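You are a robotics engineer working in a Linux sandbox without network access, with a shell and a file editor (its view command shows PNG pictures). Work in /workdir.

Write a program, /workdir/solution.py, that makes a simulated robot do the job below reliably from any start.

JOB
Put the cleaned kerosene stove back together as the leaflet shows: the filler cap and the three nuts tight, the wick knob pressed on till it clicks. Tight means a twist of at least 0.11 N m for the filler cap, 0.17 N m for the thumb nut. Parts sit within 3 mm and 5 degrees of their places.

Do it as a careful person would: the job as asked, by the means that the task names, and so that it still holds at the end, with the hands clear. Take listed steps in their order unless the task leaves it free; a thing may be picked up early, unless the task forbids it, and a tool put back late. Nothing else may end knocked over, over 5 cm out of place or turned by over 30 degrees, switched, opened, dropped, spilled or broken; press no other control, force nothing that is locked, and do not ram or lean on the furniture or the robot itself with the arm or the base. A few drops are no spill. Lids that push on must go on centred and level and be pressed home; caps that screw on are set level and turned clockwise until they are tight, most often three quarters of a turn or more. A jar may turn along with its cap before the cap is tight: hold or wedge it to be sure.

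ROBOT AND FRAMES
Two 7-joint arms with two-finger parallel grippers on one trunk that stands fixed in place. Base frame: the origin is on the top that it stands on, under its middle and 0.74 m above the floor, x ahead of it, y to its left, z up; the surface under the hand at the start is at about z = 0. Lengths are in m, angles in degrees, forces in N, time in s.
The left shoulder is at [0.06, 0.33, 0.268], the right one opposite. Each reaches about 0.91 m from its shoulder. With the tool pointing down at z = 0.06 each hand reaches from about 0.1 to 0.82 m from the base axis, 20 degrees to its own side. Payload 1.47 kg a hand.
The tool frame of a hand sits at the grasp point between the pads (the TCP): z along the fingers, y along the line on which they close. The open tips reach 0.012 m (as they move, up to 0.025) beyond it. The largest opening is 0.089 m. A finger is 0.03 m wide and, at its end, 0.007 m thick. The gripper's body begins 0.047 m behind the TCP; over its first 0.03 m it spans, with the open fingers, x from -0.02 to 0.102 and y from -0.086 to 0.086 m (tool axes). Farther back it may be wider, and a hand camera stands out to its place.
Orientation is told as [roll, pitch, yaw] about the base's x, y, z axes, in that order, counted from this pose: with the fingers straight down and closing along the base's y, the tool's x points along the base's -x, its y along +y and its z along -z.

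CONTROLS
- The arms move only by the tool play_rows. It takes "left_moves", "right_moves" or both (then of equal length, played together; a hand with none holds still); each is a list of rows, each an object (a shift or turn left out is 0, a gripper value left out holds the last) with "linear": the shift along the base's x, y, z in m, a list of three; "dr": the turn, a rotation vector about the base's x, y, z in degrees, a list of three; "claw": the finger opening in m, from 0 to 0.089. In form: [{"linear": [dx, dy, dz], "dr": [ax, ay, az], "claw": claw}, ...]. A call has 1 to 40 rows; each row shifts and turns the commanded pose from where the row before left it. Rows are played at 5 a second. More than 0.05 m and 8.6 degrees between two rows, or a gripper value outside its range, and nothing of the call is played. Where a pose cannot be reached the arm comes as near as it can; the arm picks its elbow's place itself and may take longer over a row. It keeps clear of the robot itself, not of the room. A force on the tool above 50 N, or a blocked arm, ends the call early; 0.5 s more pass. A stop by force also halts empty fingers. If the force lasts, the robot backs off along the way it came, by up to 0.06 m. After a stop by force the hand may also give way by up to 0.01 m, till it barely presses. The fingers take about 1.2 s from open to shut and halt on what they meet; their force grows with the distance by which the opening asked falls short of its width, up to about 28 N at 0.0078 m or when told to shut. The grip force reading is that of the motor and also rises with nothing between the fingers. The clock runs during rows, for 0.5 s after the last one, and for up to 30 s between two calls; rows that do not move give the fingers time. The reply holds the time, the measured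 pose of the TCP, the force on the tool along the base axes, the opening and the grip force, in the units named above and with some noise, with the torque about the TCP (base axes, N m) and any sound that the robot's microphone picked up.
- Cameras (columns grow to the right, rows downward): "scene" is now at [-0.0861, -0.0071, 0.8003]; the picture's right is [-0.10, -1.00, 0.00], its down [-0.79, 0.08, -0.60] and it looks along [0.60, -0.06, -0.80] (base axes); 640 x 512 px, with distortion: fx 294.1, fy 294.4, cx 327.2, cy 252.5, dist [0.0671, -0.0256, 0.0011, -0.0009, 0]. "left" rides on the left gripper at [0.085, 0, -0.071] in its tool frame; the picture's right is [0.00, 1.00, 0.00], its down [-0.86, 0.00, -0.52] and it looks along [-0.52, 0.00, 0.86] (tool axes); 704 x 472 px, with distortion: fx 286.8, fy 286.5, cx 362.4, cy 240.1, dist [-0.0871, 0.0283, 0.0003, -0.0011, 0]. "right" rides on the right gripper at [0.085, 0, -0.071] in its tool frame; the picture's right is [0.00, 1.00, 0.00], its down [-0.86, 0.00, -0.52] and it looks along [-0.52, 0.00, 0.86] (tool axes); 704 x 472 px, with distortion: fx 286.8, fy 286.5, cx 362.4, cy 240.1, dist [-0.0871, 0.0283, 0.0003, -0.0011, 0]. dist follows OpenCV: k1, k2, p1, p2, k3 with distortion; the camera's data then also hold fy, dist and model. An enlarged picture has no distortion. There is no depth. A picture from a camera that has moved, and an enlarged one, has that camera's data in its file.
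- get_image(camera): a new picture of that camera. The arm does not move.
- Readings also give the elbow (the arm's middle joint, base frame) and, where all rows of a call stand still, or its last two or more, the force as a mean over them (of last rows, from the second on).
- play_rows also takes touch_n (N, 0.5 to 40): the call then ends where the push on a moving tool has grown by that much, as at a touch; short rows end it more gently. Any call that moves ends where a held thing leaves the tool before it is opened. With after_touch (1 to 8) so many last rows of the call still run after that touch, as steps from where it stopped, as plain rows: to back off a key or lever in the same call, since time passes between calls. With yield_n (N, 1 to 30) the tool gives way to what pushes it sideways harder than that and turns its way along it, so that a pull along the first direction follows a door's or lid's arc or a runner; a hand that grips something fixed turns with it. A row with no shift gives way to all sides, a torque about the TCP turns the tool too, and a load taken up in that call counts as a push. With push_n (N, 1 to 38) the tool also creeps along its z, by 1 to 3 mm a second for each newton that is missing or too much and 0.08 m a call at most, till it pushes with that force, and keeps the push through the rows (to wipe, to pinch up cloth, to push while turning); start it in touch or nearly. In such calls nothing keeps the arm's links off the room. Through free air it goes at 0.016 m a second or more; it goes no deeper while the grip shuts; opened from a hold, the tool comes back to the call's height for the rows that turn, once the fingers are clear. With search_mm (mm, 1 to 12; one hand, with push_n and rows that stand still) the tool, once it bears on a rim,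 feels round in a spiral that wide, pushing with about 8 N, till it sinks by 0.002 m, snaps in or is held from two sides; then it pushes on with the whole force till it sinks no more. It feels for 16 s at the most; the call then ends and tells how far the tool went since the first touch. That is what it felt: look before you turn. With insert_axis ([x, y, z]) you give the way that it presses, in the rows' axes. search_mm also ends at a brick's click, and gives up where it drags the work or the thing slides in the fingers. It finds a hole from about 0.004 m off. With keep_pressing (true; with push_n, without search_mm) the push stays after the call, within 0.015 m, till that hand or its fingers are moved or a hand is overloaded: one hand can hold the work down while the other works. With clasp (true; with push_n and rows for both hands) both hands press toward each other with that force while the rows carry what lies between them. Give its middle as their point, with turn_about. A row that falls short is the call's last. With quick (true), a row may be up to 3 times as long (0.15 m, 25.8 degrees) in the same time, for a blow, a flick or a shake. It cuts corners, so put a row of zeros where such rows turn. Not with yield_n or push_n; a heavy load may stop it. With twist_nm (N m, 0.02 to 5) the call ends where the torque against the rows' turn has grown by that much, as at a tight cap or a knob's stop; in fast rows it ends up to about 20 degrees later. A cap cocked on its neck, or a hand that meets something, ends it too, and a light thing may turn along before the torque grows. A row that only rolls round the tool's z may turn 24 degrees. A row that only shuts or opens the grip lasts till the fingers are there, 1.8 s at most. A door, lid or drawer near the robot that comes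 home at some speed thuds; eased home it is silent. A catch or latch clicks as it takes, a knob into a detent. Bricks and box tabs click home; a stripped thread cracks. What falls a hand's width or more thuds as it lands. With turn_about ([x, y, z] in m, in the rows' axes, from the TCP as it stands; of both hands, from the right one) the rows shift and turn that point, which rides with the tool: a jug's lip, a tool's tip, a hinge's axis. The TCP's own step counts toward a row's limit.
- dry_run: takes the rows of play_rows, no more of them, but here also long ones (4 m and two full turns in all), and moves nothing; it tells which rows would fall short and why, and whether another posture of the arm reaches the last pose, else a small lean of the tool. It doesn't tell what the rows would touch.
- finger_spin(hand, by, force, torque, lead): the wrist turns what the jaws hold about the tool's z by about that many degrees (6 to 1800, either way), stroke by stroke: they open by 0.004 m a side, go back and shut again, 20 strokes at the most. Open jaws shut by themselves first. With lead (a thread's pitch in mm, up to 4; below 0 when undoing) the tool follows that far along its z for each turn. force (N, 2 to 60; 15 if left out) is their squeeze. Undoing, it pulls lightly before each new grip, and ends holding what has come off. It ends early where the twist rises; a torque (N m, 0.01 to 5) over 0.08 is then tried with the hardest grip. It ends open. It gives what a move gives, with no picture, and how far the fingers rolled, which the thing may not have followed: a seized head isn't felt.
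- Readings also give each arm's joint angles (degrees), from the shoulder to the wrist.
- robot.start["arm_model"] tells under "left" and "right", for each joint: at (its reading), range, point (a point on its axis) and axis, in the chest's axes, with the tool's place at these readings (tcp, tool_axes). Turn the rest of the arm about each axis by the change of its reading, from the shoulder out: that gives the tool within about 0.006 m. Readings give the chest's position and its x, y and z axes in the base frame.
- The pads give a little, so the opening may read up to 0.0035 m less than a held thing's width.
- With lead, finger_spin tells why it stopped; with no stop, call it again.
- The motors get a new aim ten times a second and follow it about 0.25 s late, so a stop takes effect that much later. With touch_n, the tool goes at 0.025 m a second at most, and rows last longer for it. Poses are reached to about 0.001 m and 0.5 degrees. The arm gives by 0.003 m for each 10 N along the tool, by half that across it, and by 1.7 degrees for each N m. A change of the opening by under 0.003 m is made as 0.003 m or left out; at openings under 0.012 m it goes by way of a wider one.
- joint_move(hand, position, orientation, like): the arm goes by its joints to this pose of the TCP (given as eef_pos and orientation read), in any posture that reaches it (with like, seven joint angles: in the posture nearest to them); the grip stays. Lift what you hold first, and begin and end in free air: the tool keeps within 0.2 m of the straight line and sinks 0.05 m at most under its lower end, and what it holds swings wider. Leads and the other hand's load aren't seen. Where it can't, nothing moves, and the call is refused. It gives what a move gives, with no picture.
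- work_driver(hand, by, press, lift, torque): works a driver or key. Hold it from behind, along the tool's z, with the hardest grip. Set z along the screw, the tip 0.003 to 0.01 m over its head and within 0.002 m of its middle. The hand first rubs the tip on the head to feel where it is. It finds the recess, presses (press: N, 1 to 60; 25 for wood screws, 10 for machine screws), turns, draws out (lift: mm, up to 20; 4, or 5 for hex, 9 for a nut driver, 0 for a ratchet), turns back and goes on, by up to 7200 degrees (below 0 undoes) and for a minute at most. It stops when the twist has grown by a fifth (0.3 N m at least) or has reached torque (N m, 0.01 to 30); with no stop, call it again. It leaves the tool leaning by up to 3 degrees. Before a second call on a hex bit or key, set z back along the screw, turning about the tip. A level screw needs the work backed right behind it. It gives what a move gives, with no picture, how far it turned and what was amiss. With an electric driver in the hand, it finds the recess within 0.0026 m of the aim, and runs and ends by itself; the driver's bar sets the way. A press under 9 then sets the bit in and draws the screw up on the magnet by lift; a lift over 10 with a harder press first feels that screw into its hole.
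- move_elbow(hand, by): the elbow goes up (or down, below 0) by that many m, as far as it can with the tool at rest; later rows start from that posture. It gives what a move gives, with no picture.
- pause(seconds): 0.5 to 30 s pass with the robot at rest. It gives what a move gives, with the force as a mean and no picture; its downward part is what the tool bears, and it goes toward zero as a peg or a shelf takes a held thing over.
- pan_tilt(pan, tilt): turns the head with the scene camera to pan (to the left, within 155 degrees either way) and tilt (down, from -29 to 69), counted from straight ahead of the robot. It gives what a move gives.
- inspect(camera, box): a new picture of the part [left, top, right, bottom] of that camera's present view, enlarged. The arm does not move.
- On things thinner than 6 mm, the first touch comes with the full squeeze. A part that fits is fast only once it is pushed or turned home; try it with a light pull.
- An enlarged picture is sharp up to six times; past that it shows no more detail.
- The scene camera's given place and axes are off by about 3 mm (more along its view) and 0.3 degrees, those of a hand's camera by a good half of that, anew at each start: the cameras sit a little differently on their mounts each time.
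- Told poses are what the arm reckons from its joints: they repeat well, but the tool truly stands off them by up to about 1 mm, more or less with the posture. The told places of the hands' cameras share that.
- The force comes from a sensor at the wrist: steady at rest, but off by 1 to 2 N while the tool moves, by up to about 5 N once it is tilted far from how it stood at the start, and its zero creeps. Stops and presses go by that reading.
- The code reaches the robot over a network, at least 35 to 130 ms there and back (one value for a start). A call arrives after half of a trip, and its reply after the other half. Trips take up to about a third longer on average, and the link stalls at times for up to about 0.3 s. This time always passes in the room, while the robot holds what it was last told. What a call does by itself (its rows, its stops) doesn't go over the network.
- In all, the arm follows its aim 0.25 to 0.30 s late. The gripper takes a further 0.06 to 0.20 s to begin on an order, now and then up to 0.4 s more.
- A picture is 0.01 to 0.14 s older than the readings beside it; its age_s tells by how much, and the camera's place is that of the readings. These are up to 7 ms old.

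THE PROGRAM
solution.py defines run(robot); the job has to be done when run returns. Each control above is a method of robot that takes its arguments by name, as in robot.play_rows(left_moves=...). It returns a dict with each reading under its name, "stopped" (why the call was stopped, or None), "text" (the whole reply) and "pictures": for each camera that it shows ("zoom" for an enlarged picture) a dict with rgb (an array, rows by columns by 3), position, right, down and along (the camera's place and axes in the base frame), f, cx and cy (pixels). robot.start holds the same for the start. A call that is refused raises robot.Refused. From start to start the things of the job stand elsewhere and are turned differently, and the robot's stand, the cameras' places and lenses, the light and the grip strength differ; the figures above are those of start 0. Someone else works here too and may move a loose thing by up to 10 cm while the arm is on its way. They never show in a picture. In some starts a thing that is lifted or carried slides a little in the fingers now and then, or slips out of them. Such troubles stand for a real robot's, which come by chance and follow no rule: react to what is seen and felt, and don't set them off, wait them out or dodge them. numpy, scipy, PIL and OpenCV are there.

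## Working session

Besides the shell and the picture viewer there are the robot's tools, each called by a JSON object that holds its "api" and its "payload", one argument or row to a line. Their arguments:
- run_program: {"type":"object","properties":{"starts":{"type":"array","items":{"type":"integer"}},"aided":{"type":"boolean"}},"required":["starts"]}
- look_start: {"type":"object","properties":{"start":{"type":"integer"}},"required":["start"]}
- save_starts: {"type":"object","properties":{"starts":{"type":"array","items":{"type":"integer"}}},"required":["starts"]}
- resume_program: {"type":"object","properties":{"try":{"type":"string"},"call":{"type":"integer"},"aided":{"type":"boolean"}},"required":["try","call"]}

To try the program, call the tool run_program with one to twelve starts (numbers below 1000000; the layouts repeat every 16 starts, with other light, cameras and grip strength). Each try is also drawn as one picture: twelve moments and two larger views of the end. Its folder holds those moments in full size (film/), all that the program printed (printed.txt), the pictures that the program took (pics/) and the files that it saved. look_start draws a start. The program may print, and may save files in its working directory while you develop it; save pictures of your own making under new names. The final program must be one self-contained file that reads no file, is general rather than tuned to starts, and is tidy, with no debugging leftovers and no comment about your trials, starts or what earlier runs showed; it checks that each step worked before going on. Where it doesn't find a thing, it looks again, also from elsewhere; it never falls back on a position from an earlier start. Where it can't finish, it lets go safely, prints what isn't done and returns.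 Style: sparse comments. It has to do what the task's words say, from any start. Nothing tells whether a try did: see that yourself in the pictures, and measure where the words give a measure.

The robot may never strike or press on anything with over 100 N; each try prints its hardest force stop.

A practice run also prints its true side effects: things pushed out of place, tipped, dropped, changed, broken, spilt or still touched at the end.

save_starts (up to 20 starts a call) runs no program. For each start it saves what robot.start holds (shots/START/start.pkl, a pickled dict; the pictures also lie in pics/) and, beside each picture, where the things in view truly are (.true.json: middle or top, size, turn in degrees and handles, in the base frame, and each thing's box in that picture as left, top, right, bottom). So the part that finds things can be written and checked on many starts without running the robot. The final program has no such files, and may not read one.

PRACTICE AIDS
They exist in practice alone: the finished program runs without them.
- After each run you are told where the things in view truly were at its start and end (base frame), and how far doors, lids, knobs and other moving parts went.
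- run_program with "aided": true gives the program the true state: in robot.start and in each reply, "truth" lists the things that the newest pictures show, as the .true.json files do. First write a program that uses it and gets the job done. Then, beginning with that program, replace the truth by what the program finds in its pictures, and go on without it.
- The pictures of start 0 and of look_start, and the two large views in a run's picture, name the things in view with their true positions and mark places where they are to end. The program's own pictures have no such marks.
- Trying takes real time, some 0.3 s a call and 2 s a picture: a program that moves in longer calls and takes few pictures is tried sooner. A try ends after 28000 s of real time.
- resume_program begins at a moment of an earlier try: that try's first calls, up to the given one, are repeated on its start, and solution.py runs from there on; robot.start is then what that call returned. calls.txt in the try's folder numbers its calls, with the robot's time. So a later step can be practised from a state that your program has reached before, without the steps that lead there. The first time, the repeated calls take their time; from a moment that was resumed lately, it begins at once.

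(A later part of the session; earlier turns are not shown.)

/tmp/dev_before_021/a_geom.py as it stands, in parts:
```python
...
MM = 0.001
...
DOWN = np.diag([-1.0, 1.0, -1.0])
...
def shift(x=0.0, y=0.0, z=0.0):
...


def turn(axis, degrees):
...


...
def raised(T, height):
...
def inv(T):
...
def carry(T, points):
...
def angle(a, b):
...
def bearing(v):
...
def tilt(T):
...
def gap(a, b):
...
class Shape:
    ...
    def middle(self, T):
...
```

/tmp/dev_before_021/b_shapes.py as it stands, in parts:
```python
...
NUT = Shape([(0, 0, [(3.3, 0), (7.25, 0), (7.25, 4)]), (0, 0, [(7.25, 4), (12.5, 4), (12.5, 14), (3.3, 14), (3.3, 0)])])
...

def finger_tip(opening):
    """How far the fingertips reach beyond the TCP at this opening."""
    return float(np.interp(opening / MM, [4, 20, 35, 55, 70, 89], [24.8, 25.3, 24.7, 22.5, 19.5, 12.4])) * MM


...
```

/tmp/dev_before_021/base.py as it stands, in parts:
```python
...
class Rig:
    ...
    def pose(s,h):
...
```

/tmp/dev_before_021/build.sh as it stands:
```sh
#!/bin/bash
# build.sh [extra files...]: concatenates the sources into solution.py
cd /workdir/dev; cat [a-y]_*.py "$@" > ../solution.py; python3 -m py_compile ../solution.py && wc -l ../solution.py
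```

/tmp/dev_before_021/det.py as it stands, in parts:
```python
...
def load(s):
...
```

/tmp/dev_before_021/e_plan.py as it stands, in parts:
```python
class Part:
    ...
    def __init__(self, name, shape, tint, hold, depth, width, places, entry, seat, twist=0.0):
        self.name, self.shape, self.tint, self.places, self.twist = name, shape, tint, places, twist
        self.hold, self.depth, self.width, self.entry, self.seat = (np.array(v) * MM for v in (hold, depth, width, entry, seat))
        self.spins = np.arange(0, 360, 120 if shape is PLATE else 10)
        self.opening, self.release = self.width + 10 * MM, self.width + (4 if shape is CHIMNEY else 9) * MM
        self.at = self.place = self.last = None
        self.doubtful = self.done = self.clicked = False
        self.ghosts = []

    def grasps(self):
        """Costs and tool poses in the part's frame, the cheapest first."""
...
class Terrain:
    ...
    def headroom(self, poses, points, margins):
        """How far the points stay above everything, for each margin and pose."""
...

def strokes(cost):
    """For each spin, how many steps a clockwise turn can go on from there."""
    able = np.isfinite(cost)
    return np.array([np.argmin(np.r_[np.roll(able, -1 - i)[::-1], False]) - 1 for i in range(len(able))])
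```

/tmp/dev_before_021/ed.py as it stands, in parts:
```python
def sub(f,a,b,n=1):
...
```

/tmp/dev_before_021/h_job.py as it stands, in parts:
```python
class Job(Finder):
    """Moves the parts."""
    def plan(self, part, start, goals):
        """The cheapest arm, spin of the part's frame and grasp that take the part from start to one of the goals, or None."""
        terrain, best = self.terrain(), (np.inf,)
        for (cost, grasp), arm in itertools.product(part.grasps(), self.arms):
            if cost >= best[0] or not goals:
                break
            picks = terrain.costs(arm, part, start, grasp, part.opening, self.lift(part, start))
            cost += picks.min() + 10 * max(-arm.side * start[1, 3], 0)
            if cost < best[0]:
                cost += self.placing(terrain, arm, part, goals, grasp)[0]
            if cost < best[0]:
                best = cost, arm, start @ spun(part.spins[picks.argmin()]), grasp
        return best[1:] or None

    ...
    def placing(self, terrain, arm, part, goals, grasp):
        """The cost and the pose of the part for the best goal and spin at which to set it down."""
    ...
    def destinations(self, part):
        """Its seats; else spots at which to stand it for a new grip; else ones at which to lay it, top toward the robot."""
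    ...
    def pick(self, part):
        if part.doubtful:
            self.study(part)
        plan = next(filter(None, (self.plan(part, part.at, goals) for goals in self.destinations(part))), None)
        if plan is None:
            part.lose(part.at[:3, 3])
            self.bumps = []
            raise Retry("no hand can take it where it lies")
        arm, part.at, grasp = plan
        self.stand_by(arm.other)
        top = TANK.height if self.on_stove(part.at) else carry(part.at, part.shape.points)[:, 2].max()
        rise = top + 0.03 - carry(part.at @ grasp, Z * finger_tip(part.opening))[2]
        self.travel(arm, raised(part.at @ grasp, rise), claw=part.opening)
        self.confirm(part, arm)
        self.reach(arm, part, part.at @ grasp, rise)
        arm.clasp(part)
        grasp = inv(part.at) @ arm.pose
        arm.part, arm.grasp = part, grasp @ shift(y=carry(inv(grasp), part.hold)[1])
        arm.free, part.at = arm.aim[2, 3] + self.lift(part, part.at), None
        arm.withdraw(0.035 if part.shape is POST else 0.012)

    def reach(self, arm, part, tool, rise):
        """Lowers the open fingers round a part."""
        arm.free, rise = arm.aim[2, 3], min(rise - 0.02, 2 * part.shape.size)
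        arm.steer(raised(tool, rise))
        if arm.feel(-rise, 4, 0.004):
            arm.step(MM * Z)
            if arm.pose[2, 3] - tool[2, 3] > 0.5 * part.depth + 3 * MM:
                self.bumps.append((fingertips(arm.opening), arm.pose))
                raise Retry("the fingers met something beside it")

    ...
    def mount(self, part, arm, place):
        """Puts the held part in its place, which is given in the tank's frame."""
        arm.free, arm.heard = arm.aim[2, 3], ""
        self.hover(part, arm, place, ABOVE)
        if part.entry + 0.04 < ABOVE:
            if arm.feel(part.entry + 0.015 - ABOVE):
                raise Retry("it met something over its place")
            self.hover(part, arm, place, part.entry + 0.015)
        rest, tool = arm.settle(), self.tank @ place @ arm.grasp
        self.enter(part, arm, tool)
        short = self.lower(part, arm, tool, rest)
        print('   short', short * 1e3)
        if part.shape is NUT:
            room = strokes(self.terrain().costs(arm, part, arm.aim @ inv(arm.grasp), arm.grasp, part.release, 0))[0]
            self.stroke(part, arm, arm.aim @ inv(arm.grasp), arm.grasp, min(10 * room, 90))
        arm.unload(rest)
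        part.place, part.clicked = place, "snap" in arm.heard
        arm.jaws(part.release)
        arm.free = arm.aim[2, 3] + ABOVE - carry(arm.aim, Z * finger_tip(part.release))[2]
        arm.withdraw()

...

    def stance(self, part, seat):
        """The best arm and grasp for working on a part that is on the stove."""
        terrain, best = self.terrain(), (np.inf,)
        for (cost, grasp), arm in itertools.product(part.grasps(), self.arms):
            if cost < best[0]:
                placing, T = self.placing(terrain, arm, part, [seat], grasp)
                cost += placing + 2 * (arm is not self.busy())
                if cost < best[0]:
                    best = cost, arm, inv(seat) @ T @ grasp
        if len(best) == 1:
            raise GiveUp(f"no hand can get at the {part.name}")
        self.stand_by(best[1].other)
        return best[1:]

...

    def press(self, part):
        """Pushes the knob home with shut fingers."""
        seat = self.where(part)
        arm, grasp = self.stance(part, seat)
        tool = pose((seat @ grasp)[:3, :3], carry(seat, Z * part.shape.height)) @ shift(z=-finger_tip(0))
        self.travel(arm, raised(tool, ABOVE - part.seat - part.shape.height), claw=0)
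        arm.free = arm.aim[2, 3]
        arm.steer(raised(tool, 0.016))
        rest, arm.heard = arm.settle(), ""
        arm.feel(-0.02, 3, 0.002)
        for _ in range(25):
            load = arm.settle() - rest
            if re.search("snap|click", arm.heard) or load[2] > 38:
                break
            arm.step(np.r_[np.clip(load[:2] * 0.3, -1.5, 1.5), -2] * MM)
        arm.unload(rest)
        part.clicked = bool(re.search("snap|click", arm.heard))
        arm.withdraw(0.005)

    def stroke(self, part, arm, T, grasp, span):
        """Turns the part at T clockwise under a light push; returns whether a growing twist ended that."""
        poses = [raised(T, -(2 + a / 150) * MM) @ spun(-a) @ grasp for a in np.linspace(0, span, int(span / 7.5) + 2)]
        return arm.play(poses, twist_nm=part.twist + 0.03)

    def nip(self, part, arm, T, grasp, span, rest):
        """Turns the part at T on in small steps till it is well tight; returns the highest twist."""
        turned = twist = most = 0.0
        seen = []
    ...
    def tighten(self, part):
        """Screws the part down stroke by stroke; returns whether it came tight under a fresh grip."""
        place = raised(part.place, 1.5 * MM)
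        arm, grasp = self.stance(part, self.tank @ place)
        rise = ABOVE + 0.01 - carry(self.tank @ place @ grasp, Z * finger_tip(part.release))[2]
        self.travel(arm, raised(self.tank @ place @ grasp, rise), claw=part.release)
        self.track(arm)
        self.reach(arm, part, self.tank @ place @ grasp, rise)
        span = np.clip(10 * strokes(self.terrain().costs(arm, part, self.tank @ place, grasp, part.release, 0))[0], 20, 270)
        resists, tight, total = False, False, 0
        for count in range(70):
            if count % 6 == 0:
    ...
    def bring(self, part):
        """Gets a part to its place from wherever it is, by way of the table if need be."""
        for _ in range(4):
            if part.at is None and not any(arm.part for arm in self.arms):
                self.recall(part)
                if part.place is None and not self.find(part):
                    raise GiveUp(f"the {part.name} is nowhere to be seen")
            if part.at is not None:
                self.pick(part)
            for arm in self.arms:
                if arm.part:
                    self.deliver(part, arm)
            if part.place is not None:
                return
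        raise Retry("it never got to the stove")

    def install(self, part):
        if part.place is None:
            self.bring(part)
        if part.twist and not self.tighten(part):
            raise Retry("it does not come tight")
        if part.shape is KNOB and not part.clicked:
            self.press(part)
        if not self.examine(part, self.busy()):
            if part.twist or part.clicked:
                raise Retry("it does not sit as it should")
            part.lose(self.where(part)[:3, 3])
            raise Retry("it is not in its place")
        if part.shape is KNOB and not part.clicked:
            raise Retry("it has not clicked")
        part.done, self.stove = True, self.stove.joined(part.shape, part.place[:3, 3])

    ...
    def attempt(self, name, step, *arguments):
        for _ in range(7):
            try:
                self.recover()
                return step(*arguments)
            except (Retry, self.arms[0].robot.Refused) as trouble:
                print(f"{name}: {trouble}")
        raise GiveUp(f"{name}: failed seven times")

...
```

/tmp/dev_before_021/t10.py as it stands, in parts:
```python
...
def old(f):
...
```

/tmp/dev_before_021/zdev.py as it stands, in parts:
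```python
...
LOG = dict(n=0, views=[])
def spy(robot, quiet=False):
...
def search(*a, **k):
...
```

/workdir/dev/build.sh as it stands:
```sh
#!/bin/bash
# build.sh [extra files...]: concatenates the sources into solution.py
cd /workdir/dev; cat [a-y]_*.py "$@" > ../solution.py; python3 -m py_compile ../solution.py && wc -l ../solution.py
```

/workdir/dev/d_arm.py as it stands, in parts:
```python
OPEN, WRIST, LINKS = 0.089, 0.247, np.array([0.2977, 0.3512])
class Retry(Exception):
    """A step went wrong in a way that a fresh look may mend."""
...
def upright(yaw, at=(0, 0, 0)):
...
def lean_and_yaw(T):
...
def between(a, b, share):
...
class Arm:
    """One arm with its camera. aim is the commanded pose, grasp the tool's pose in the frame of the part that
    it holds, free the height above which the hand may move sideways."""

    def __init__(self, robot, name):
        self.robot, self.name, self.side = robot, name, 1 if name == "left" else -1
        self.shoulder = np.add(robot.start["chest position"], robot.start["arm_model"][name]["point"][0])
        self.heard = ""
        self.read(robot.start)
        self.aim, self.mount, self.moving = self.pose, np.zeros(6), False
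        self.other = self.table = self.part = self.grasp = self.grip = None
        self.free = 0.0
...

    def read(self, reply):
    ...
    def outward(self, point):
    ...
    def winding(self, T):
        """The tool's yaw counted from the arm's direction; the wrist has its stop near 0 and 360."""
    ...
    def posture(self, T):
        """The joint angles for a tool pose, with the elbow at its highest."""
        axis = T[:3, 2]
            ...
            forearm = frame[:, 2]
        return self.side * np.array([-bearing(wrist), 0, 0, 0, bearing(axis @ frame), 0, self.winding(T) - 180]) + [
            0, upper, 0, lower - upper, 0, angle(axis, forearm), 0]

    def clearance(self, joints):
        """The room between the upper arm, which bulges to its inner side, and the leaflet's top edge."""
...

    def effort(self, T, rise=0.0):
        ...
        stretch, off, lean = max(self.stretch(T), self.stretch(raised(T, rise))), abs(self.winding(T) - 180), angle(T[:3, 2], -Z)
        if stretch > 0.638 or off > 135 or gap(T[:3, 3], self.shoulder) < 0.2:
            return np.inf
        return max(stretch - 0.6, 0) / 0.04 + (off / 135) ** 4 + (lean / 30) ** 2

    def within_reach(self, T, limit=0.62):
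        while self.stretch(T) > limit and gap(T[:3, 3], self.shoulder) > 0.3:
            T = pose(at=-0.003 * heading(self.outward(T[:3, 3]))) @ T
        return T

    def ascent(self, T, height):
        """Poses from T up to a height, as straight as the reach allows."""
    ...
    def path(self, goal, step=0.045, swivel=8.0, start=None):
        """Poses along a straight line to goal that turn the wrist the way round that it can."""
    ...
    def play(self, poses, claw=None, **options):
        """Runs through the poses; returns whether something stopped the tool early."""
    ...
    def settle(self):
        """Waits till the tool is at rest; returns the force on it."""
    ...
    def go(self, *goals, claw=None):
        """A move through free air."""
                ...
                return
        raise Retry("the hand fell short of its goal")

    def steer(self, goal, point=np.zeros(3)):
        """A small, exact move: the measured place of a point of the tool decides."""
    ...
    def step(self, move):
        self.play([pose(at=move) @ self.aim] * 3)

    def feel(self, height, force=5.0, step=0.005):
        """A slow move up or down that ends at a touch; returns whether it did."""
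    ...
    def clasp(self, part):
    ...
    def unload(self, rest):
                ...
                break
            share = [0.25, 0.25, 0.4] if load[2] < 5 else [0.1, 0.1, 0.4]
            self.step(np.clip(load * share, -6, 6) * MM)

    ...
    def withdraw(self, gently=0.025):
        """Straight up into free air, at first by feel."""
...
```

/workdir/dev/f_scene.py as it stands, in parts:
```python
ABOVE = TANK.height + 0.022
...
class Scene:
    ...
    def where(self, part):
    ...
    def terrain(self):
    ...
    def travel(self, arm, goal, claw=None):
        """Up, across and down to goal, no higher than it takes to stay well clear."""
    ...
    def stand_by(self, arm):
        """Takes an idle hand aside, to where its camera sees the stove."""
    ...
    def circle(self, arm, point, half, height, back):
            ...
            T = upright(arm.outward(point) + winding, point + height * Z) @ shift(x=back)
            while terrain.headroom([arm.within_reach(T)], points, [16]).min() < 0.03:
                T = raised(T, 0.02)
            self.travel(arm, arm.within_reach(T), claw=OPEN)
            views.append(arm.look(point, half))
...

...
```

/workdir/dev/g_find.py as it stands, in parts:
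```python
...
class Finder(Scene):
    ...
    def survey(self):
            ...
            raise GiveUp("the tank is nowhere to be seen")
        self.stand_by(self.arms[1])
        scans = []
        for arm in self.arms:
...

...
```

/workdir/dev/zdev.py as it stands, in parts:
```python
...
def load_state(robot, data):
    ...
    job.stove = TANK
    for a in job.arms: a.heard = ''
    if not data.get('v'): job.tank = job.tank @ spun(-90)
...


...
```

```bash
cd /workdir/dev; sed -i '1s/t13/t12/' t15.py; python3 t15.py
```

```text
64 j4 max 159 |j5| max 68 j6 min 32 clear free [0.013 0.016 0.024 0.039] leant [0.024 0.013 0.013 0.014 0.021 0.041] err [ 0.001  0.213  0.142  0.257 77.089 78.568]
65 j4 max 154 |j5| max 39 j6 min 27 clear free [-0.004  0.008  0.03   0.035] leant [-0.006 -0.01  -0.01  -0.008 -0.003] err [ 0.001  0.231  0.172  0.251 61.788 63.813]
66 j4 max 149 |j5| max 38 j6 min 27 clear free [-0.001  0.004  0.025  0.036] leant [] err [ 0.001  0.324  0.214  0.247 60.188 61.368]
69 j4 max 164 |j5| max 32 j6 min 18 clear free [0.008 0.008 0.011 0.033] leant [] err [ 0.001  0.262  0.126  0.246 60.302 60.587]
70 j4 max 147 |j5| max 33 j6 min 12 clear free [0.052 0.052 0.053 0.058] leant [] err [ 0.002  0.614  0.302  0.251 63.061 65.14 ]
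71 j4 max 177 |j5| max 122 j6 min 23 clear free [-0.003  0.022  0.031  0.031] leant [-0.013 -0.014 -0.015 -0.015 -0.018 -0.012 -0.01 ] err [  0.001   0.366   0.203   0.246  65.261 118.521]
72 j4 max 149 |j5| max 30 j6 min 27 clear free [0.032 0.041 0.045 0.056] leant [] err [ 0.001  0.36   0.208  0.188 49.206 38.973]
74 j4 max 146 |j5| max 37 j6 min 28 clear free [0.038 0.044 0.051 0.064] leant [] err [ 0.001  0.251  0.138  0.22  59.585 60.359]
76 j4 max 172 |j5| max 172 j6 min 5 clear free [0.049 0.051 0.059 0.061] leant [] err [  0.002   0.594   0.338   0.273  67.444 166.556]
77 j4 max 151 |j5| max 36 j6 min 25 clear free [0.011 0.017 0.033 0.055] leant [] err [ 0.001  0.274  0.141  0.227 58.328 56.34 ]
78 j4 max 144 |j5| max 33 j6 min 25 clear free [0.032 0.039 0.044 0.059] leant [] err [ 0.002  0.428  0.224  0.251 62.63  63.523]
79 j4 max 149 |j5| max 32 j6 min 29 clear free [0.01  0.019 0.056 0.07 ] leant [] err [ 0.001  0.347  0.205  0.244 59.724 55.064]
```

```bash
cd /workdir/dev; sed -i 's/0, 0, 0, bearing(axis @ frame), 0/0, 0, 0, -bearing(axis @ frame), 0/' d_arm.py; cat >> t15.py <<'E'
o=np.vstack(rows); np.set_printoptions(precision=2)
b=o[(o[:,7]<22)|(abs(o[:,6])>60)|(o[:,5]>160)]
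for r in b[np.r_[True,np.abs(np.diff(b[:,2:9],axis=0)).max(1)>6]]: print(r[:9].round().astype(int),r[11:])
E
python3 t15.py | cut -c1-200
```

```text
64 j4 max 159 |j5| max 68 j6 min 32 clear free [0.013 0.016 0.024 0.039] leant [0.024 0.013 0.013 0.014 0.021 0.041] err [ 0.     0.003  0.116  0.01   0.009 31.265]
65 j4 max 154 |j5| max 39 j6 min 27 clear free [-0.004  0.008  0.03   0.035] leant [-0.006 -0.01  -0.01  -0.008 -0.003] err [ 0.     0.003  0.104  0.01   0.007 29.976]
66 j4 max 149 |j5| max 38 j6 min 27 clear free [-0.001  0.004  0.025  0.036] leant [] err [ 0.     0.003  0.129  0.01   0.008 27.582]
69 j4 max 164 |j5| max 32 j6 min 18 clear free [0.008 0.008 0.011 0.033] leant [] err [ 0.     0.006  0.108  0.009  0.008 16.65 ]
70 j4 max 147 |j5| max 33 j6 min 12 clear free [0.052 0.052 0.053 0.058] leant [] err [ 0.     0.003  0.264  0.009  0.008 20.002]
71 j4 max 177 |j5| max 122 j6 min 23 clear free [-0.003  0.022  0.031  0.031] leant [-0.013 -0.014 -0.015 -0.015 -0.018 -0.012 -0.01 ] err [  0.      0.005   0.158   0.043   0.012 121.208]
72 j4 max 149 |j5| max 30 j6 min 27 clear free [0.032 0.041 0.045 0.056] leant [] err [ 0.     0.002  0.159  0.006  0.007 20.791]
74 j4 max 146 |j5| max 37 j6 min 28 clear free [0.038 0.044 0.051 0.064] leant [] err [ 0.     0.003  0.107  0.01   0.007 28.453]
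76 j4 max 172 |j5| max 172 j6 min 5 clear free [0.049 0.051 0.059 0.061] leant [] err [  0.      0.007   0.254   0.018   0.011 165.748]
77 j4 max 151 |j5| max 36 j6 min 25 clear free [0.011 0.017 0.033 0.055] leant [] err [ 0.     0.003  0.117  0.006  0.007 20.826]
78 j4 max 144 |j5| max 33 j6 min 25 clear free [0.032 0.039 0.044 0.059] leant [] err [ 0.     0.004  0.189  0.009  0.008 22.77 ]
79 j4 max 149 |j5| max 32 j6 min 29 clear free [0.01  0.019 0.056 0.07 ] leant [] err [ 0.     0.006  0.147  0.005  0.008 20.235]
[ 64 389 -41  29   0 109  63  54 -67] [ 0.01  0.01 58.02]
[ 69 326   6 -22   0 161   0  41  -2] [0.   0.01 0.31]
[ 69 327   6 -16   0 163   0  32  -2] [0.   0.01 0.37]
[ 69 330   6 -24   0 160   0  43  -2] [0.   0.   0.29]
[ 69 367 -16 -33   0 161   5  46  -1] [0.   0.01 4.66]
[ 69 368 -15 -27   0 164   6  37  -2] [0.   0.01 5.5 ]
[ 69 371 -16 -33   0 160   5  48  -2] [0.   0.01 4.83]
[ 69 524  12 -19   0 160  -2  34 -20] [0.   0.   1.95]
[ 69 527  12  -6   0 163  -4  18 -20] [0.  0.  3.1]
[ 69 530  12 -16   0 161  -2  30 -20] [0.   0.   1.54]
[ 70 882  -3  27   0 116  -1  17   1] [0.   0.   1.12]
[ 71 726   1 -35   0 176  97  29 -25] [  0.04   0.01 100.15]
[ 71 728  -5 -19   0 174 111  35 -24] [  0.04   0.01 123.19]
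[ 71 731  -7 -11   0 172 116  39 -26] [  0.04   0.01 131.75]
[ 71 732  -8  -4   0 172 122  43 -25] [  0.03   0.01 141.11]
[ 71 735  -5 -20   0 173 109  35 -25] [  0.04   0.01 120.55]
[ 71 737   7 -73   0 177  42  39 -25] [ 0.04  0.01 32.37]
[ 76  87  35  12   0 106   1  12   0] [0.15 0.   0.68]
[ 76  97  34  20   0 117 172  10  -1] [  0.01   0.01 171.73]
[ 76 118  35  12   0 108   6  10   0] [0.15 0.   4.98]
[ 76 166   9 -40   0 164   1  46  -1] [0.   0.   0.47]
[ 76 167   9 -22   0 172   1  21  -1] [0.  0.  0.7]
[ 76 168  10  -9   0 172   1   7  -1] [0.  0.  0.2]
[ 76 171   9 -17   0 172   1  15  -1] [0.   0.   0.53]
[ 76 172   9 -27   0 171   1  27  -1] [0.   0.   0.43]
[ 76 618  -8 -37   0 168   2  27   8] [0.   0.   1.16]
[ 76 619  -7 -30   0 171   2  17   8] [0.   0.   0.92]
[ 76 621  -6 -25   0 172   1  11   8] [0.01 0.   0.71]
[ 76 622  -1  -1   0 147  -7  12   8] [ 0.15  0.   14.13]
[ 76 624   5 -14   0 169 -47   5   8] [ 0.12  0.   59.16]
[ 76 625  -6 -26   0 172   2  12   8] [0.01 0.   0.06]
```

```bash
cd /workdir/dev; ./pp.sh 020_start74 1 2 | grep -v "fit STOVE" | sed -n 1,52p | cut -c1-130; grep REPORT ../runs/020_start74/printed.txt | head -1; python3 - <<'E'
import json,glob
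for f in glob.glob('/workdir/shots/10/pics/*scene*.true.json'):
    d=json.load(open(f))
    for t in (d if isinstance(d,list) else d['things']):
        if t['centre'][1]>0.1: print(t['name'],t['centre'],t['tilt'])
E
```

```text
== 1 filler cap t None
 #127 l n9 [488.8 142.9 233.8] [-0.1 0.0 72.2] F [0.1 -0.5 -0.1] Tz0.0 w 0.0887 
 #128 l n4 [488.7 142.7 171.8] [-0.1 0.0 72.2] F [-0.4 0.2 -0.1] Tz0.0 w 0.0887 
 #130 l n14 [551.1 174.8 171.8] [0.1 -0.2 162.6] F [-0.5 0.1 -0.1] Tz0.0 w 0.0887 
 #131 l n4 [551.1 175.7 112.2] [0.0 0.0 162.5] F [-0.2 -0.1 -0.1] Tz-0.01 w 0.0887 
 #133 l n14 [519.4 237.6 112.3] [-0.2 -0.1 -107.5] F [-0.2 -0.2 0.1] Tz-0.01 w 0.0887 
 study [0.504 0.19 0.015] 4 -> [0.504 0.19 0.016] 0.0 0.71
 #135 l n16 [504.0 190.0 111.7] [0.0 0.1 145.6] F [0.0 -0.2 0.0] Tz0.0 w 0.0397 
 #136 l n3 [503.0 190.4 78.3] [0.0 0.1 145.7] F [-0.2 -0.2 -0.1] Tz0.0 w 0.0397 
 fit CAP [137] d [ 0.152 -0.13 0.411] r [-0. 0. 0.] sup [0.72]
 #138 l n4 [503.3 190.6 58.0] [0.0 0.1 145.7] F [-0.1 -0.1 0.2] Tz0.0 w 0.0397 
 #139 l n6 {t4} [503.9 190.4 41.9] [-0.1 0.1 145.7] F [0.0 0.0 0.8] Tz-0.01 w 0.0397 TOUCH6
 #140 l n3 [503.8 190.4 43.2] [0.0 0.1 145.7] F [-0.1 -0.2 0.1] Tz0.0 w 0.0397 
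filler cap: the fingers met something beside it
 #141 l n1 [503.8 190.4 43.2] [0.0 0.1 145.7] F [0.1 -0.1 0.0] Tz0.0 w 0.0477 
 #142 l n6 {t18} [503.7 190.5 68.5] [0.0 0.1 145.7] F [0.0 -0.2 -0.2] Tz0.0 w 0.0477 
 #143 l n3 [503.9 190.5 78.5] [0.0 0.1 145.7] F [-0.4 -0.3 0.3] Tz0.0 w 0.0477 
 #144 l n8 [503.8 190.7 78.0] [0.1 -0.1 -124.3] F [-0.1 -0.3 -0.1] Tz0.0 w 0.0397 
 fit CAP [145] d [ 0.324 -0.094 -0.617] r [ 0. 0. -0.] sup [0.66]
 #146 l n5 [503.9 190.6 57.8] [0.1 -0.1 -124.3] F [-0.1 -0.1 0.1] Tz0.0 w 0.0397 
 #147 l n6 {t4} [504.4 190.2 42.0] [0.0 0.0 -124.3] F [-0.7 -0.2 0.9] Tz0.01 w 0.0397 TOUCH6
 #148 l n3 [504.2 190.4 42.8] [0.1 -0.1 -124.3] F [-0.1 -0.1 0.0] Tz-0.01 w 0.0397 
filler cap: the fingers met something beside it
 #149 l n1 [504.2 190.5 42.8] [0.1 -0.1 -124.3] F [-0.1 -0.3 0.0] Tz-0.01 w 0.0477 
 #150 l n5 {t18} [503.9 190.4 67.6] [0.1 -0.1 -124.3] F [-0.3 0.0 0.0] Tz-0.01 w 0.0477 
 #151 l n3 [504.0 190.6 78.2] [0.1 -0.1 -124.3] F [-0.3 -0.1 0.0] Tz-0.01 w 0.0477 
filler cap: no hand can take it where it lies
 #152 l n10 [504.0 190.5 399.5] [0.1 -0.1 -124.3] F [-0.2 -0.1 -0.1] Tz0.0 w 0.0477 
 #153 l n21 [504.4 58.6 399.9] [0.0 0.2 89.9] F [-0.1 -0.1 0.1] Tz-0.01 w 0.0887 
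 #155 l n25 [504.3 321.2 399.2] [0.1 -0.3 -90.0] F [-0.2 -0.1 0.2] Tz-0.01 w 0.0887 
 cand filler cap 157 [0.505 0.191 0.016] -> [0.504 0.191 0.016] 0 0.72 0.55 0.66 0.008
 #158 l n19 [504.2 192.0 399.2] [-0.1 0.1 140.6] F [-0.3 -0.1 -0.1] Tz0.0 w 0.04 
 #159 l n10 [504.2 191.3 78.5] [-0.1 0.1 140.6] F [0.0 -0.2 0.1] Tz0.0 w 0.04 
 fit CAP [160] d [-0.004 -0.952 0.114] r [-0. -0. 0.] sup [0.74]
 #161 l n5 [503.8 189.9 58.7] [-0.1 0.1 140.1] F [-0.1 -0.1 0.3] Tz0.0 w 0.04 
 #162 l n6 {t4} [504.3 190.6 41.9] [-0.2 0.1 140.1] F [-0.3 0.3 1.3] Tz0.0 w 0.0403 TOUCH6
 #163 l n3 [504.1 190.9 42.8] [-0.1 0.1 140.1] F [-0.1 -0.1 0.0] Tz0.01 w 0.04 
 #164 l n1 [504.1 190.9 42.8] [-0.1 0.1 140.1] F [-0.1 0.1 -0.1] Tz0.0 w 0.0304 
 #165 l n3 {t18} [503.7 189.7 54.7] [-0.1 0.1 140.1] F [-0.1 0.0 -0.1] Tz0.0 w 0.0304 
 #166 l n3 [504.3 190.6 88.0] [-0.1 0.1 140.1] F [-0.4 -0.3 -0.4] Tz-0.01 w 0.0304 
 #167 l n6 [504.1 190.1 243.1] [-0.1 0.1 140.1] F [-0.4 -0.4 -0.3] Tz-0.01 w 0.0304 
 #168 l n9 [448.6 5.6 243.0] [-0.2 0.0 87.3] F [0.0 0.1 -0.2] Tz-0.01 w 0.0304 
 fit CAP [170 171] d [ 0.226 0.638 -0.913] r [ 0.284 -0.348 -0.001] sup [0.67 0.84]
 #172 l n1 [448.4 4.2 244.1] [0.3 0.4 86.8] F [-0.2 -0.1 -0.2] Tz0.0 w 0.0304 
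 #173 l n25 {t5.0} [448.7 4.2 123.8] [0.3 0.4 86.8] F [-0.5 0.0 0.0] Tz0.01 w 0.0304 
 #174 l n2 [448.8 4.1 124.2] [0.3 0.5 86.8] F [-0.2 0.1 0.0] Tz0.02 w 0.0304 
 fit CAP [176 177] d [ 0.139 -0.841 0.466] r [-0.969 1.005 -0.003] sup [0.62 0.79]
 #178 l n1 [448.4 4.5 123.9] [-0.7 -0.6 86.8] F [-0.2 0.0 -0.1] Tz-0.01 w 0.0304 
 #179 l n2 [448.4 4.5 124.0] [-0.7 -0.6 86.8] F [-0.2 -0.2 -0.1] Tz-0.01 w 0.0304 
 #180 l n4 [448.1 4.8 111.9] [-0.7 -0.6 86.8] F [-0.5 -0.1 0.0] Tz0.0 w 0.0304 
 #181 l n7 {t4} [448.2 4.7 103.0] [-0.5 -0.5 86.8] F [0.5 -0.1 0.5] Tz0.01 w 0.0304 TOUCH7
 #182 l n2 [448.2 4.7 103.1] [-0.5 -0.5 86.8] F [0.2 -0.5 0.5] Tz0.02 w 0.0307 
REPORT wick knob: [ 0  0 -1] t0/0; filler cap: [ 0 -1 -1] t4/0; wick ring: [ 4  3 -3] t0/0; wick guide: [3 3 1] t0/0; inner flame tube: [ 2  3 -2] t0/0; outer flame tube: [2 3 0] t0/0; chimney: [2 2 0] t0/0; spacer post: [2 2 1] t0/0; spacer post: [3 2 0] t0/0; spacer post: [2 2 1] t0/0; top plate: [0 0 0] t4/4; thumb nut: [ 0 -1 -1] t0/0; thumb nut: [ 1 -1 -2] t44/43; thumb nut: [  2  -1 -10] t118/50
stove top plate [0.482, 0.367, 0.031] 4
filler cap [0.504, 0.191, 0.016] 0
wick knob [0.651, 0.402, 0.017] 0
thumb nut [0.595, 0.171, 0.015] 0
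thumb nut [0.677, 0.242, 0.011] 50
thumb nut [0.679, 0.325, 0.011] 43
second stove board [0.529, 0.291, 0.009] 0
```

```bash
cd /workdir/dev; python3 replay.py 020_start74 2 560 132 137
```

```text
(no output)
```

View /workdir/pics/a.png

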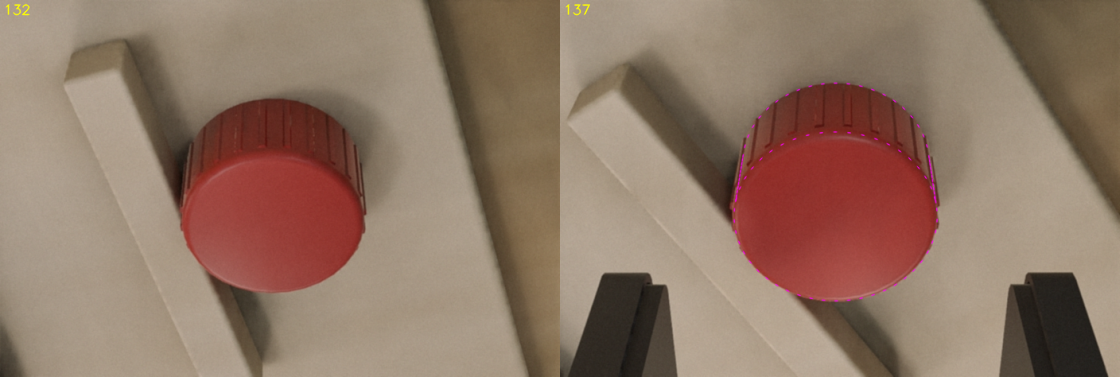

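```bash
cd /workdir/dev; for r in "74 13 99" "76 11 12" "71 10 11"; do set -- $r; echo "== $1"; ./pp.sh 020_start$1 $2 $3 | grep -v "fit STOVE" | grep -B13 -A1 "slipped" | cut -c1-120; done; for s in 64 65 66 69 70 71 72 74 76 77 78 79; do grep -o "w 0.02[3-5][0-9]* [0-9.]*" ../runs/020_start$s/printed.txt | awk '$3>10{s+=$3;n++} END{printf "%.1f ", s/n}'; done
```

```text
== 74
 elbow 0.058 [ -1.2 40. 18.7 84.4 -14.1 58.2 -77.3]
 study [0.679 0.241 0.001] 118 -> [0.678 0.242 0.011] 50.0 0.79
 #912 l n3 [672.0 190.8 140.8] [0.2 -0.1 81.8] F [-0.2 -0.6 0.0] Tz-0.01 w 0.0883 
 #913 l n0 {'hand': 'left' 'by': 0.1} [671.8 190.9 140.4] [0.3 -0.1 81.8] F [-0.2 -0.4 -0.2] Tz-0.02 w 0.0883 
 elbow 0.036 [ -1.5 37. 19.5 81.6 -13. 63.9 -78. ]
 #914 l n15 [683.7 241.1 140.1] [0.3 -10.0 178.9] F [-0.3 -0.4 0.1] Tz-0.03 w 0.0347 
 #915 l n4 [683.6 242.0 80.6] [-0.2 -10.2 178.9] F [-0.1 -0.6 0.3] Tz-0.02 w 0.0347 
 fit NUT [916] d [0.454 0.16 0.521] r [ 0.045 -0.155 -0.057] sup [0.85]
 #917 l n4 [683.3 242.1 60.3] [-0.2 -9.9 178.9] F [-0.1 -0.5 0.2] Tz-0.03 w 0.0347 
 #918 l n6 {t4} [683.4 241.9 38.0] [-0.2 -9.9 178.9] F [-0.1 -0.1 0.3] Tz0.0 w 0.0347 
 #919 l n1 [683.5 241.9 38.0] [-0.2 -9.8 178.9] F [0.1 -0.3 0.4] Tz0.0 w 0.0248 
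 #920 l n3 {t18} [683.3 242.0 49.5] [-0.2 -9.9 178.9] F [-0.1 -0.6 -0.5] Tz-0.04 w 0.0248 
 #921 l n3 [683.4 242.2 83.4] [-0.2 -9.8 178.9] F [-0.3 -0.1 0.2] Tz-0.02 w 0.0 stopped in row 3 (left hand): the held t
thumb nut: it slipped out of the fingers
 #922 l n12 [576.1 257.1 400.5] [-0.2 -9.8 178.9] F [0.0 -0.2 -0.2] Tz-0.01 w 0.0 
== 76
== 11 thumb nut t None
 #850 l n3 [571.2 -23.6 256.1] [-0.1 0.1 -134.7] F [-1.0 -1.3 1.2] Tz0.02 w 0.0772 
 #851 l n9 [692.6 196.0 255.7] [0.1 0.0 169.7] F [-1.2 -1.0 1.3] Tz0.02 w 0.0348 
 #852 l n6 [692.6 195.9 76.1] [0.1 0.0 169.7] F [-1.2 -0.9 1.1] Tz0.02 w 0.0348 
 fit NUT [853] d [-0.101 0.9 0.64 ] r [0. 0. 0.] sup [0.83]
 #854 l n4 [691.8 195.8 57.0] [0.1 -0.1 169.2] F [-1.1 -1.0 1.2] Tz0.02 w 0.0348 
 #855 l n3 [691.9 197.0 57.0] [0.1 -0.1 169.7] F [-0.9 -1.0 1.3] Tz0.02 w 0.0348 
 #856 l n5 {t4} [691.1 196.8 38.6] [0.1 -0.1 169.7] F [-0.9 -0.5 1.2] Tz0.03 w 0.0348 
 #857 l n1 [691.6 196.8 39.5] [0.1 -0.1 169.7] F [-1.2 -0.5 1.8] Tz0.02 w 0.0244 
 #858 l n3 {t18} [691.5 196.8 51.2] [0.1 -0.1 169.7] F [-1.2 -0.9 0.8] Tz0.01 w 0.0244 
 #859 l n3 [691.7 196.7 84.7] [0.1 -0.1 169.7] F [-1.0 -0.6 1.4] Tz0.02 w 0.0 stopped in row 3 (left hand): the held thi
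thumb nut: it slipped out of the fingers
 #860 l n11 [618.1 212.6 399.5] [0.1 -0.1 169.7] F [-1.1 -1.0 0.9] Tz0.03 w 0.0 
== 71
 #574 l n7 [475.9 378.6 329.8] [0.0 0.2 -90.0] F [0.1 -0.3 -0.4] Tz0.02 w 0.0889 
 #575 l n5 [475.7 380.4 224.7] [-0.1 0.1 -89.9] F [0.5 -0.8 -0.1] Tz0.03 w 0.0889 
 #577 l n14 [526.3 329.8 225.5] [0.0 -0.3 179.8] F [0.4 -0.7 -0.4] Tz0.02 w 0.0889 
 #579 l n14 [475.5 279.7 225.1] [0.0 0.0 90.1] F [0.3 -0.4 -0.3] Tz0.03 w 0.0889 
 study [0.475 0.33 0.034] 8 -> [0.475 0.33 0.035] 7.7 0.71
 #581 l n17 [503.2 265.9 225.5] [3.2 7.1 -155.2] F [0.3 -0.5 -0.5] Tz0.04 w 0.0788 
 #582 l n5 [502.3 265.6 105.4] [3.6 7.0 -155.2] F [0.3 -0.6 -0.4] Tz0.04 w 0.0788 
 fit PLATE [583] d [ 0.184 0.311 -0.083] r [ 0.111 0.157 -0.013] sup [0.76]
 #584 l n5 [502.3 266.4 85.4] [2.9 6.6 -155.4] F [0.6 -0.7 -0.3] Tz0.03 w 0.0788 
 #585 l n8 {t4} [502.3 266.3 54.4] [2.9 6.6 -155.3] F [0.6 -0.3 -0.5] Tz0.04 w 0.0788 
 #586 l n1 [502.3 266.2 54.7] [3.1 6.6 -155.3] F [-0.1 -0.4 0.3] Tz0.17 w 0.0699 
 #587 l n3 {t18} [502.8 265.9 66.3] [3.3 6.6 -155.3] F [0.3 -0.4 -3.8] Tz0.03 w 0.0699 
 #588 l n3 [502.5 266.6 99.9] [3.1 6.9 -155.4] F [0.7 -0.2 0.0] Tz0.04 w 0.0335 stopped in row 3 (left hand): the held t
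top plate: it slipped out of the fingers
 #589 l n9 [502.0 266.5 400.3] [3.1 6.9 -155.4] F [0.6 -0.3 -0.5] Tz0.02 w 0.0 
27.9 27.9 27.9 27.9 27.9 27.9 27.9 27.9 27.9 27.9 27.9 27.9 
```

```bash
cd /workdir/dev; python3 - <<'E'
from ed import *
f='d_arm.py'
between(f,'        return self.side * np.array([-bearing(wrist)','    def clearance','''        first, fifth, last = self.side * np.array([-bearing(wrist), -bearing(axis @ frame), bearing(forearm @ T[:3, :3])])
        return np.array([first, upper, 0, lower - upper, fifth, angle(axis, forearm), last])

''')
between(f,'        if stretch > 0.638','    def within_reach','''        if stretch > 0.638 or off > 135 or gap(T[:3, 3], self.shoulder) < 0.2:
            return np.inf
        joints = self.posture(T)
        room, (bend, roll, pitch, spin) = self.clearance(joints), np.abs(joints[3:])
        if room < 5 * MM or bend > 170 or roll > 75 and pitch > 15 or spin > 165:
            return np.inf
        strain = np.array([(stretch - 0.6) / 0.04, (0.02 - room) / 0.008, (bend - 160) / 10, (25 - pitch) / 15])
        return np.maximum(strain, 0).sum() + (off / 135) ** 4 + (lean / 30) ** 2

''')
sub(f,'self.other = self.table = self.part','self.other = self.table = self.ledge = self.part')
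sub(f,'''    it holds, free the height above which the hand may move sideways."""''','''    it holds, free the height above which the hand may move sideways, ledge the leaflet's top edge."""''')
sub(f,'''        raise Retry("the hand fell short of its goal")
''','''        self.untangle()
        raise Retry("the hand fell short of its goal")

    def untangle(self):
        """Takes the arm up and, by its joints, into its usual posture."""
        self.play(self.path(self.ascent(self.aim, 0.36)[-1]))
        at = self.pose[:3, 3] * [1, 1, 0] + 0.42 * Z
        goal = self.within_reach(upright(self.outward(at) + 180, at), 0.58)
        self.read(self.robot.joint_move(hand=self.name, position=goal[:3, 3].tolist(), orientation=[0, 0, lean_and_yaw(goal)[1]],
                                        like=self.posture(goal).tolist()))
        self.aim = self.pose
''')
sub(f,'        self.play([pose(at=move) @ self.aim] * 3)','        return self.play([pose(at=move) @ self.aim] * 3)')
sub(f,'''            share = [0.25, 0.25, 0.4] if load[2] < 5 else [0.1, 0.1, 0.4]
            self.step(np.clip(load * share, -6, 6) * MM)''','''            self.step(np.clip(load * [0.25, 0.25, 0.4], -3, 3) * MM)''')

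f='f_scene.py'
sub(f,'''            while terrain.headroom([arm.within_reach(T)], points, [16]).min() < 0.03:
                T = raised(T, 0.02)
            self.travel(arm, arm.within_reach(T), claw=OPEN)''','''            for T in (arm.within_reach(raised(T, rise)) for rise in np.arange(0, 0.3, 0.02)):
                if terrain.headroom([T], points, [16]).min() > 0.03 and arm.clearance(arm.posture(T)) > 0.025:
                    break
            self.travel(arm, T, claw=OPEN)''')

f='g_find.py'
sub(f,'''        self.stand_by(self.arms[1])
''','''        for arm in self.arms:
            arm.ledge = carry(self.leaflet, LEDGE)
        self.stand_by(self.arms[1])
''')
sub('b_shapes.py','''

def finger_tip''','''LEDGE = np.linspace([-134, -210, 265], [-134, 210, 265], 22) * MM


def finger_tip''')

f='e_plan.py'
sub(f,'        self.ghosts = []','        self.ghosts, self.tries = [], 0')

f='h_job.py'
sub(f,'''        arm.clasp(part)
        grasp = inv(part.at) @ arm.pose
''','''        arm.clasp(part)
        grasp, self.bumps = inv(part.at) @ arm.pose, []
''')
sub(f,'''            if arm.pose[2, 3] - tool[2, 3] > 0.5 * part.depth + 3 * MM:''','''            overlap = part.shape.height - part.hold[2] + part.depth
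            if arm.pose[2, 3] - tool[2, 3] > (0.7 * overlap if self.bumps else 0.5 * part.depth + 3 * MM):''')
sub(f,'''        if part.shape is NUT:
            room''','''        if short > 0.012 and part.tries < 3:
            raise Retry("it jams on its way down")
        if part.shape is NUT:
            room''')
sub(f,'''    def stance(self, part, seat):
        """The best arm and grasp for working on a part that is on the stove."""''','''    def stance(self, part, seat, grasps):
        """The best arm and one of the grasps for working on a part that is on the stove."""''')
sub(f,'''        for (cost, grasp), arm in itertools.product(part.grasps(), self.arms):
            if cost < best[0]:
                placing''','''        for (cost, grasp), arm in itertools.product(grasps, self.arms):
            if cost < best[0]:
                placing''')
sub(f,'self.stance(part, self.tank @ place)','self.stance(part, self.tank @ place, part.grasps())')
between(f,'    def press(self','    def stroke','''    def press(self, part):
        """Pushes the knob home with shut fingers; where they lean, their lowest edge goes on its middle."""
        seat, tip = self.where(part), finger_tip(0)
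        touches = [(abs(abs(lean) - 10 * (part.tries > 1)) / 15,
                    pose(turn(Y, lean) @ DOWN, Z * part.shape.height) @ shift(np.sign(lean) * 0.011, 0, -tip))
                   for lean in range(-30, 31, 10)]
        arm, touch = self.stance(part, seat, touches)
        self.travel(arm, raised(seat @ touch, ABOVE - part.seat - part.shape.height), claw=0)
        arm.free = arm.aim[2, 3]
        arm.steer(raised(seat @ touch, 0.016))
        rest, arm.heard = arm.settle(), ""
        arm.feel(-0.02, 3, 0.002)
        way = [arm.aim]
        while len(way) < 25 and not re.search("snap|click", arm.heard):
            load = arm.settle() - rest
            if load[2] > 38:
                break
            stopped = arm.step(np.r_[np.clip(load[:2] * 0.3, -1.5, 1.5), -2] * MM)
            if stopped:
                way = [arm.aim]
                break
            way.append(arm.aim)
        arm.play(way[::-1])
        part.clicked = bool(re.search("snap|click", arm.heard))
        arm.withdraw(0.005)

''')
sub(f,'twist_nm=part.twist + 0.03','twist_nm=0.14')
sub(f,'''    def install(self, part):
''','''    def install(self, part):
        part.tries += 1
''')
sub(f,'''            except (Retry, self.arms[0].robot.Refused) as trouble:
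''','''            except GiveUp:
                raise
            except Exception as trouble:
''')
sub('zdev.py',"    for a in job.arms: a.heard = ''","    for a in job.arms: a.heard, a.ledge = '', carry(job.leaflet, LEDGE)")
E
cat > t16.py <<'E'
exec(open('/workdir/dev/t10.py').read().split("if __name__")[0])
new=Arm.effort
def oldeff(self,T,rise=0.0):
    stretch, off, lean = max(self.stretch(T), self.stretch(raised(T, rise))), abs(self.winding(T) - 180), angle(T[:3, 2], -Z)
    if stretch > 0.638 or off > 135 or gap(T[:3, 3], self.shoulder) < 0.2: return np.inf
    return max(stretch - 0.6, 0) / 0.04 + (off / 135) ** 4 + (lean / 30) ** 2
def tr(job,p):
    t0=time.time()
    for k,goals in enumerate(job.destinations(p)):
        r=job.plan(p,p.at,goals)
        if r:
            arm,at,g=r; keep=p.at; p.at=None; c,T=job.placing(job.terrain(),arm,p,goals,g); p.at=keep
            return f"L{k} {arm.name[0]} rel{angle(g[:3,2],-Z):.0f} pick{angle((at@g)[:3,2],-Z):.0f} c{arm.clearance(arm.posture(at@g))*1e3:.0f} put{angle((T@g)[:3,2],-Z):.0f}",time.time()-t0
    return 'NONE',time.time()-t0
for run in sys.argv[1:]:
    for k in range(14):
        f=f'/workdir/runs/{run}/state_{k}.pkl'
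        if not os.path.exists(f): continue
        job=old(f); p=job.parts[k]
        if p.at is None: continue
        Arm.effort=oldeff; a,ta=tr(job,p); Arm.effort=new; b,tb=tr(job,p)
        if a!=b or a[:2]!='L0' or tb>10: print(run[-2:],p.name,f'tilt{tilt(p.at):.0f}',p.at[:2,3].round(2),a,'->',b,f'{ta:.0f}s {tb:.0f}s',flush=True)
E
(python3 t16.py 020_start64 020_start65 020_start66 020_start69 020_start70 020_start71 017_start35 017_start36 > o0 2>&1 &  python3 t16.py 020_start72 020_start74 020_start76 020_start77 020_start78 020_start79 017_start41 017_start43 > o1 2>&1; wait); cat o0 o1
```

```text
64 inner flame tube tilt84 [ 0.63 -0.45] L2 r rel90 pick6 c14 put10 -> L2 r rel90 pick6 c14 put20 5s 5s
65 thumb nut tilt50 [0.68 0.22] L0 l rel30 pick21 c-17 put30 -> L0 l rel40 pick12 c9 put40 1s 1s
65 thumb nut tilt97 [ 0.51 -0.14] L2 r rel90 pick21 c81 put0 -> L2 r rel90 pick21 c81 put10 8s 9s
66 thumb nut tilt134 [0.7  0.35] L2 l rel110 pick26 c-19 put20 -> L2 l rel130 pick9 c16 put40 6s 7s
69 wick knob tilt0 [0.64 0.35] L0 l rel0 pick0 c24 put0 -> L0 l rel10 pick10 c28 put10 0s 1s
69 chimney tilt7 [ 0.35 -0.45] L0 r rel0 pick7 c94 put0 -> L0 r rel0 pick7 c91 put0 1s 1s
69 top plate tilt5 [0.42 0.32] L0 l rel0 pick5 c66 put0 -> L0 l rel0 pick5 c48 put0 0s 0s
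69 thumb nut tilt17 [0.56 0.11] L0 r rel20 pick3 c16 put20 -> L0 r rel20 pick4 c22 put20 1s 2s
70 thumb nut tilt0 [0.67 0.36] L0 l rel20 pick20 c73 put20 -> L0 l rel20 pick20 c70 put20 1s 1s
71 top plate tilt8 [0.48 0.33] L0 l rel0 pick8 c71 put0 -> L0 l rel0 pick8 c65 put0 0s 0s
71 thumb nut tilt42 [0.7  0.21] L0 l rel30 pick13 c-17 put30 -> L0 l rel40 pick7 c7 put40 1s 1s
74 thumb nut tilt118 [0.68 0.23] NONE -> NONE 7s 7s
76 filler cap tilt18 [0.69 0.11] L1 l rel10 pick9 c51 put10 -> L1 l rel10 pick9 c51 put10 13s 17s
78 wick ring tilt167 [ 0.57 -0.54] NONE -> NONE 5s 5s
78 thumb nut tilt147 [0.68 0.21] NONE -> NONE 8s 10s
43 wick knob tilt25 [0.7  0.43] L1 l rel20 pick5 c19 put20 -> L1 l rel20 pick5 c19 put20 6s 8s
43 outer flame tube tilt0 [ 0.42 -0.22] L0 r rel10 pick10 c141 put10 -> L0 r rel10 pick10 c140 put10 0s 0s
43 thumb nut tilt177 [0.54 0.49] L2 l rel130 pick47 c55 put40 -> L2 l rel130 pick47 c49 put40 10s 12s
```

```bash
cd /workdir/dev; cat > zexp.py <<'E'


def run(robot):
    tank = [t for t in robot.start['truth'] if 'tank' in t['name']][0]['centre']
    robot = spy(robot)
    job = Job(robot)
    if abs(tank[0] - 0.528) < 0.003 and abs(tank[1] - 0.046) < 0.003:
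        arm = job.arms[1]
        def P(at, rpy): return pose(Rotation.from_euler('xyz', rpy, degrees=True).as_matrix() @ DOWN, np.array(at) * MM)
        try:
            job.arms[0].go(P([419, 481, 330], [0, -35, -76]))
            for at, rpy in (([369.4, -288.4, 330], [0, 0, 107]), ([369.4, -288.4, 200], [0, 0, 107]), ([340, -192, 200], [0, 0, -73]), ([337, -256, 200], [0, 49.8, -140]), ([337, -256, 160], [0, 49.8, -140]), ([338, -256, 237], [0, 49.8, -140]), ([497, -80, 260], [0, -40, 165])):
                arm.go(P(at, rpy)); print(arm.joints, arm.posture(arm.pose))
        except Retry as e:
            print(e, arm.joints, arm.posture(arm.pose), LOG['last']['time_s'])
        else:
            arm.untangle(); print('forced', arm.joints, arm.posture(arm.pose))
        arm.go(P([497, -80, 260], [0, -40, 165])); print(arm.joints, arm.posture(arm.pose))
        return
    job.attempt('survey', job.survey)
    job.parts[0].tries = 1
    job.attempt('knob', job.install, job.parts[0])
    job.attempt('cap', job.install, job.parts[1])
    print('END', '\n' * 900)
E
./build.sh zdev.py zexp.py
```

```text
1691 ../solution.py
```

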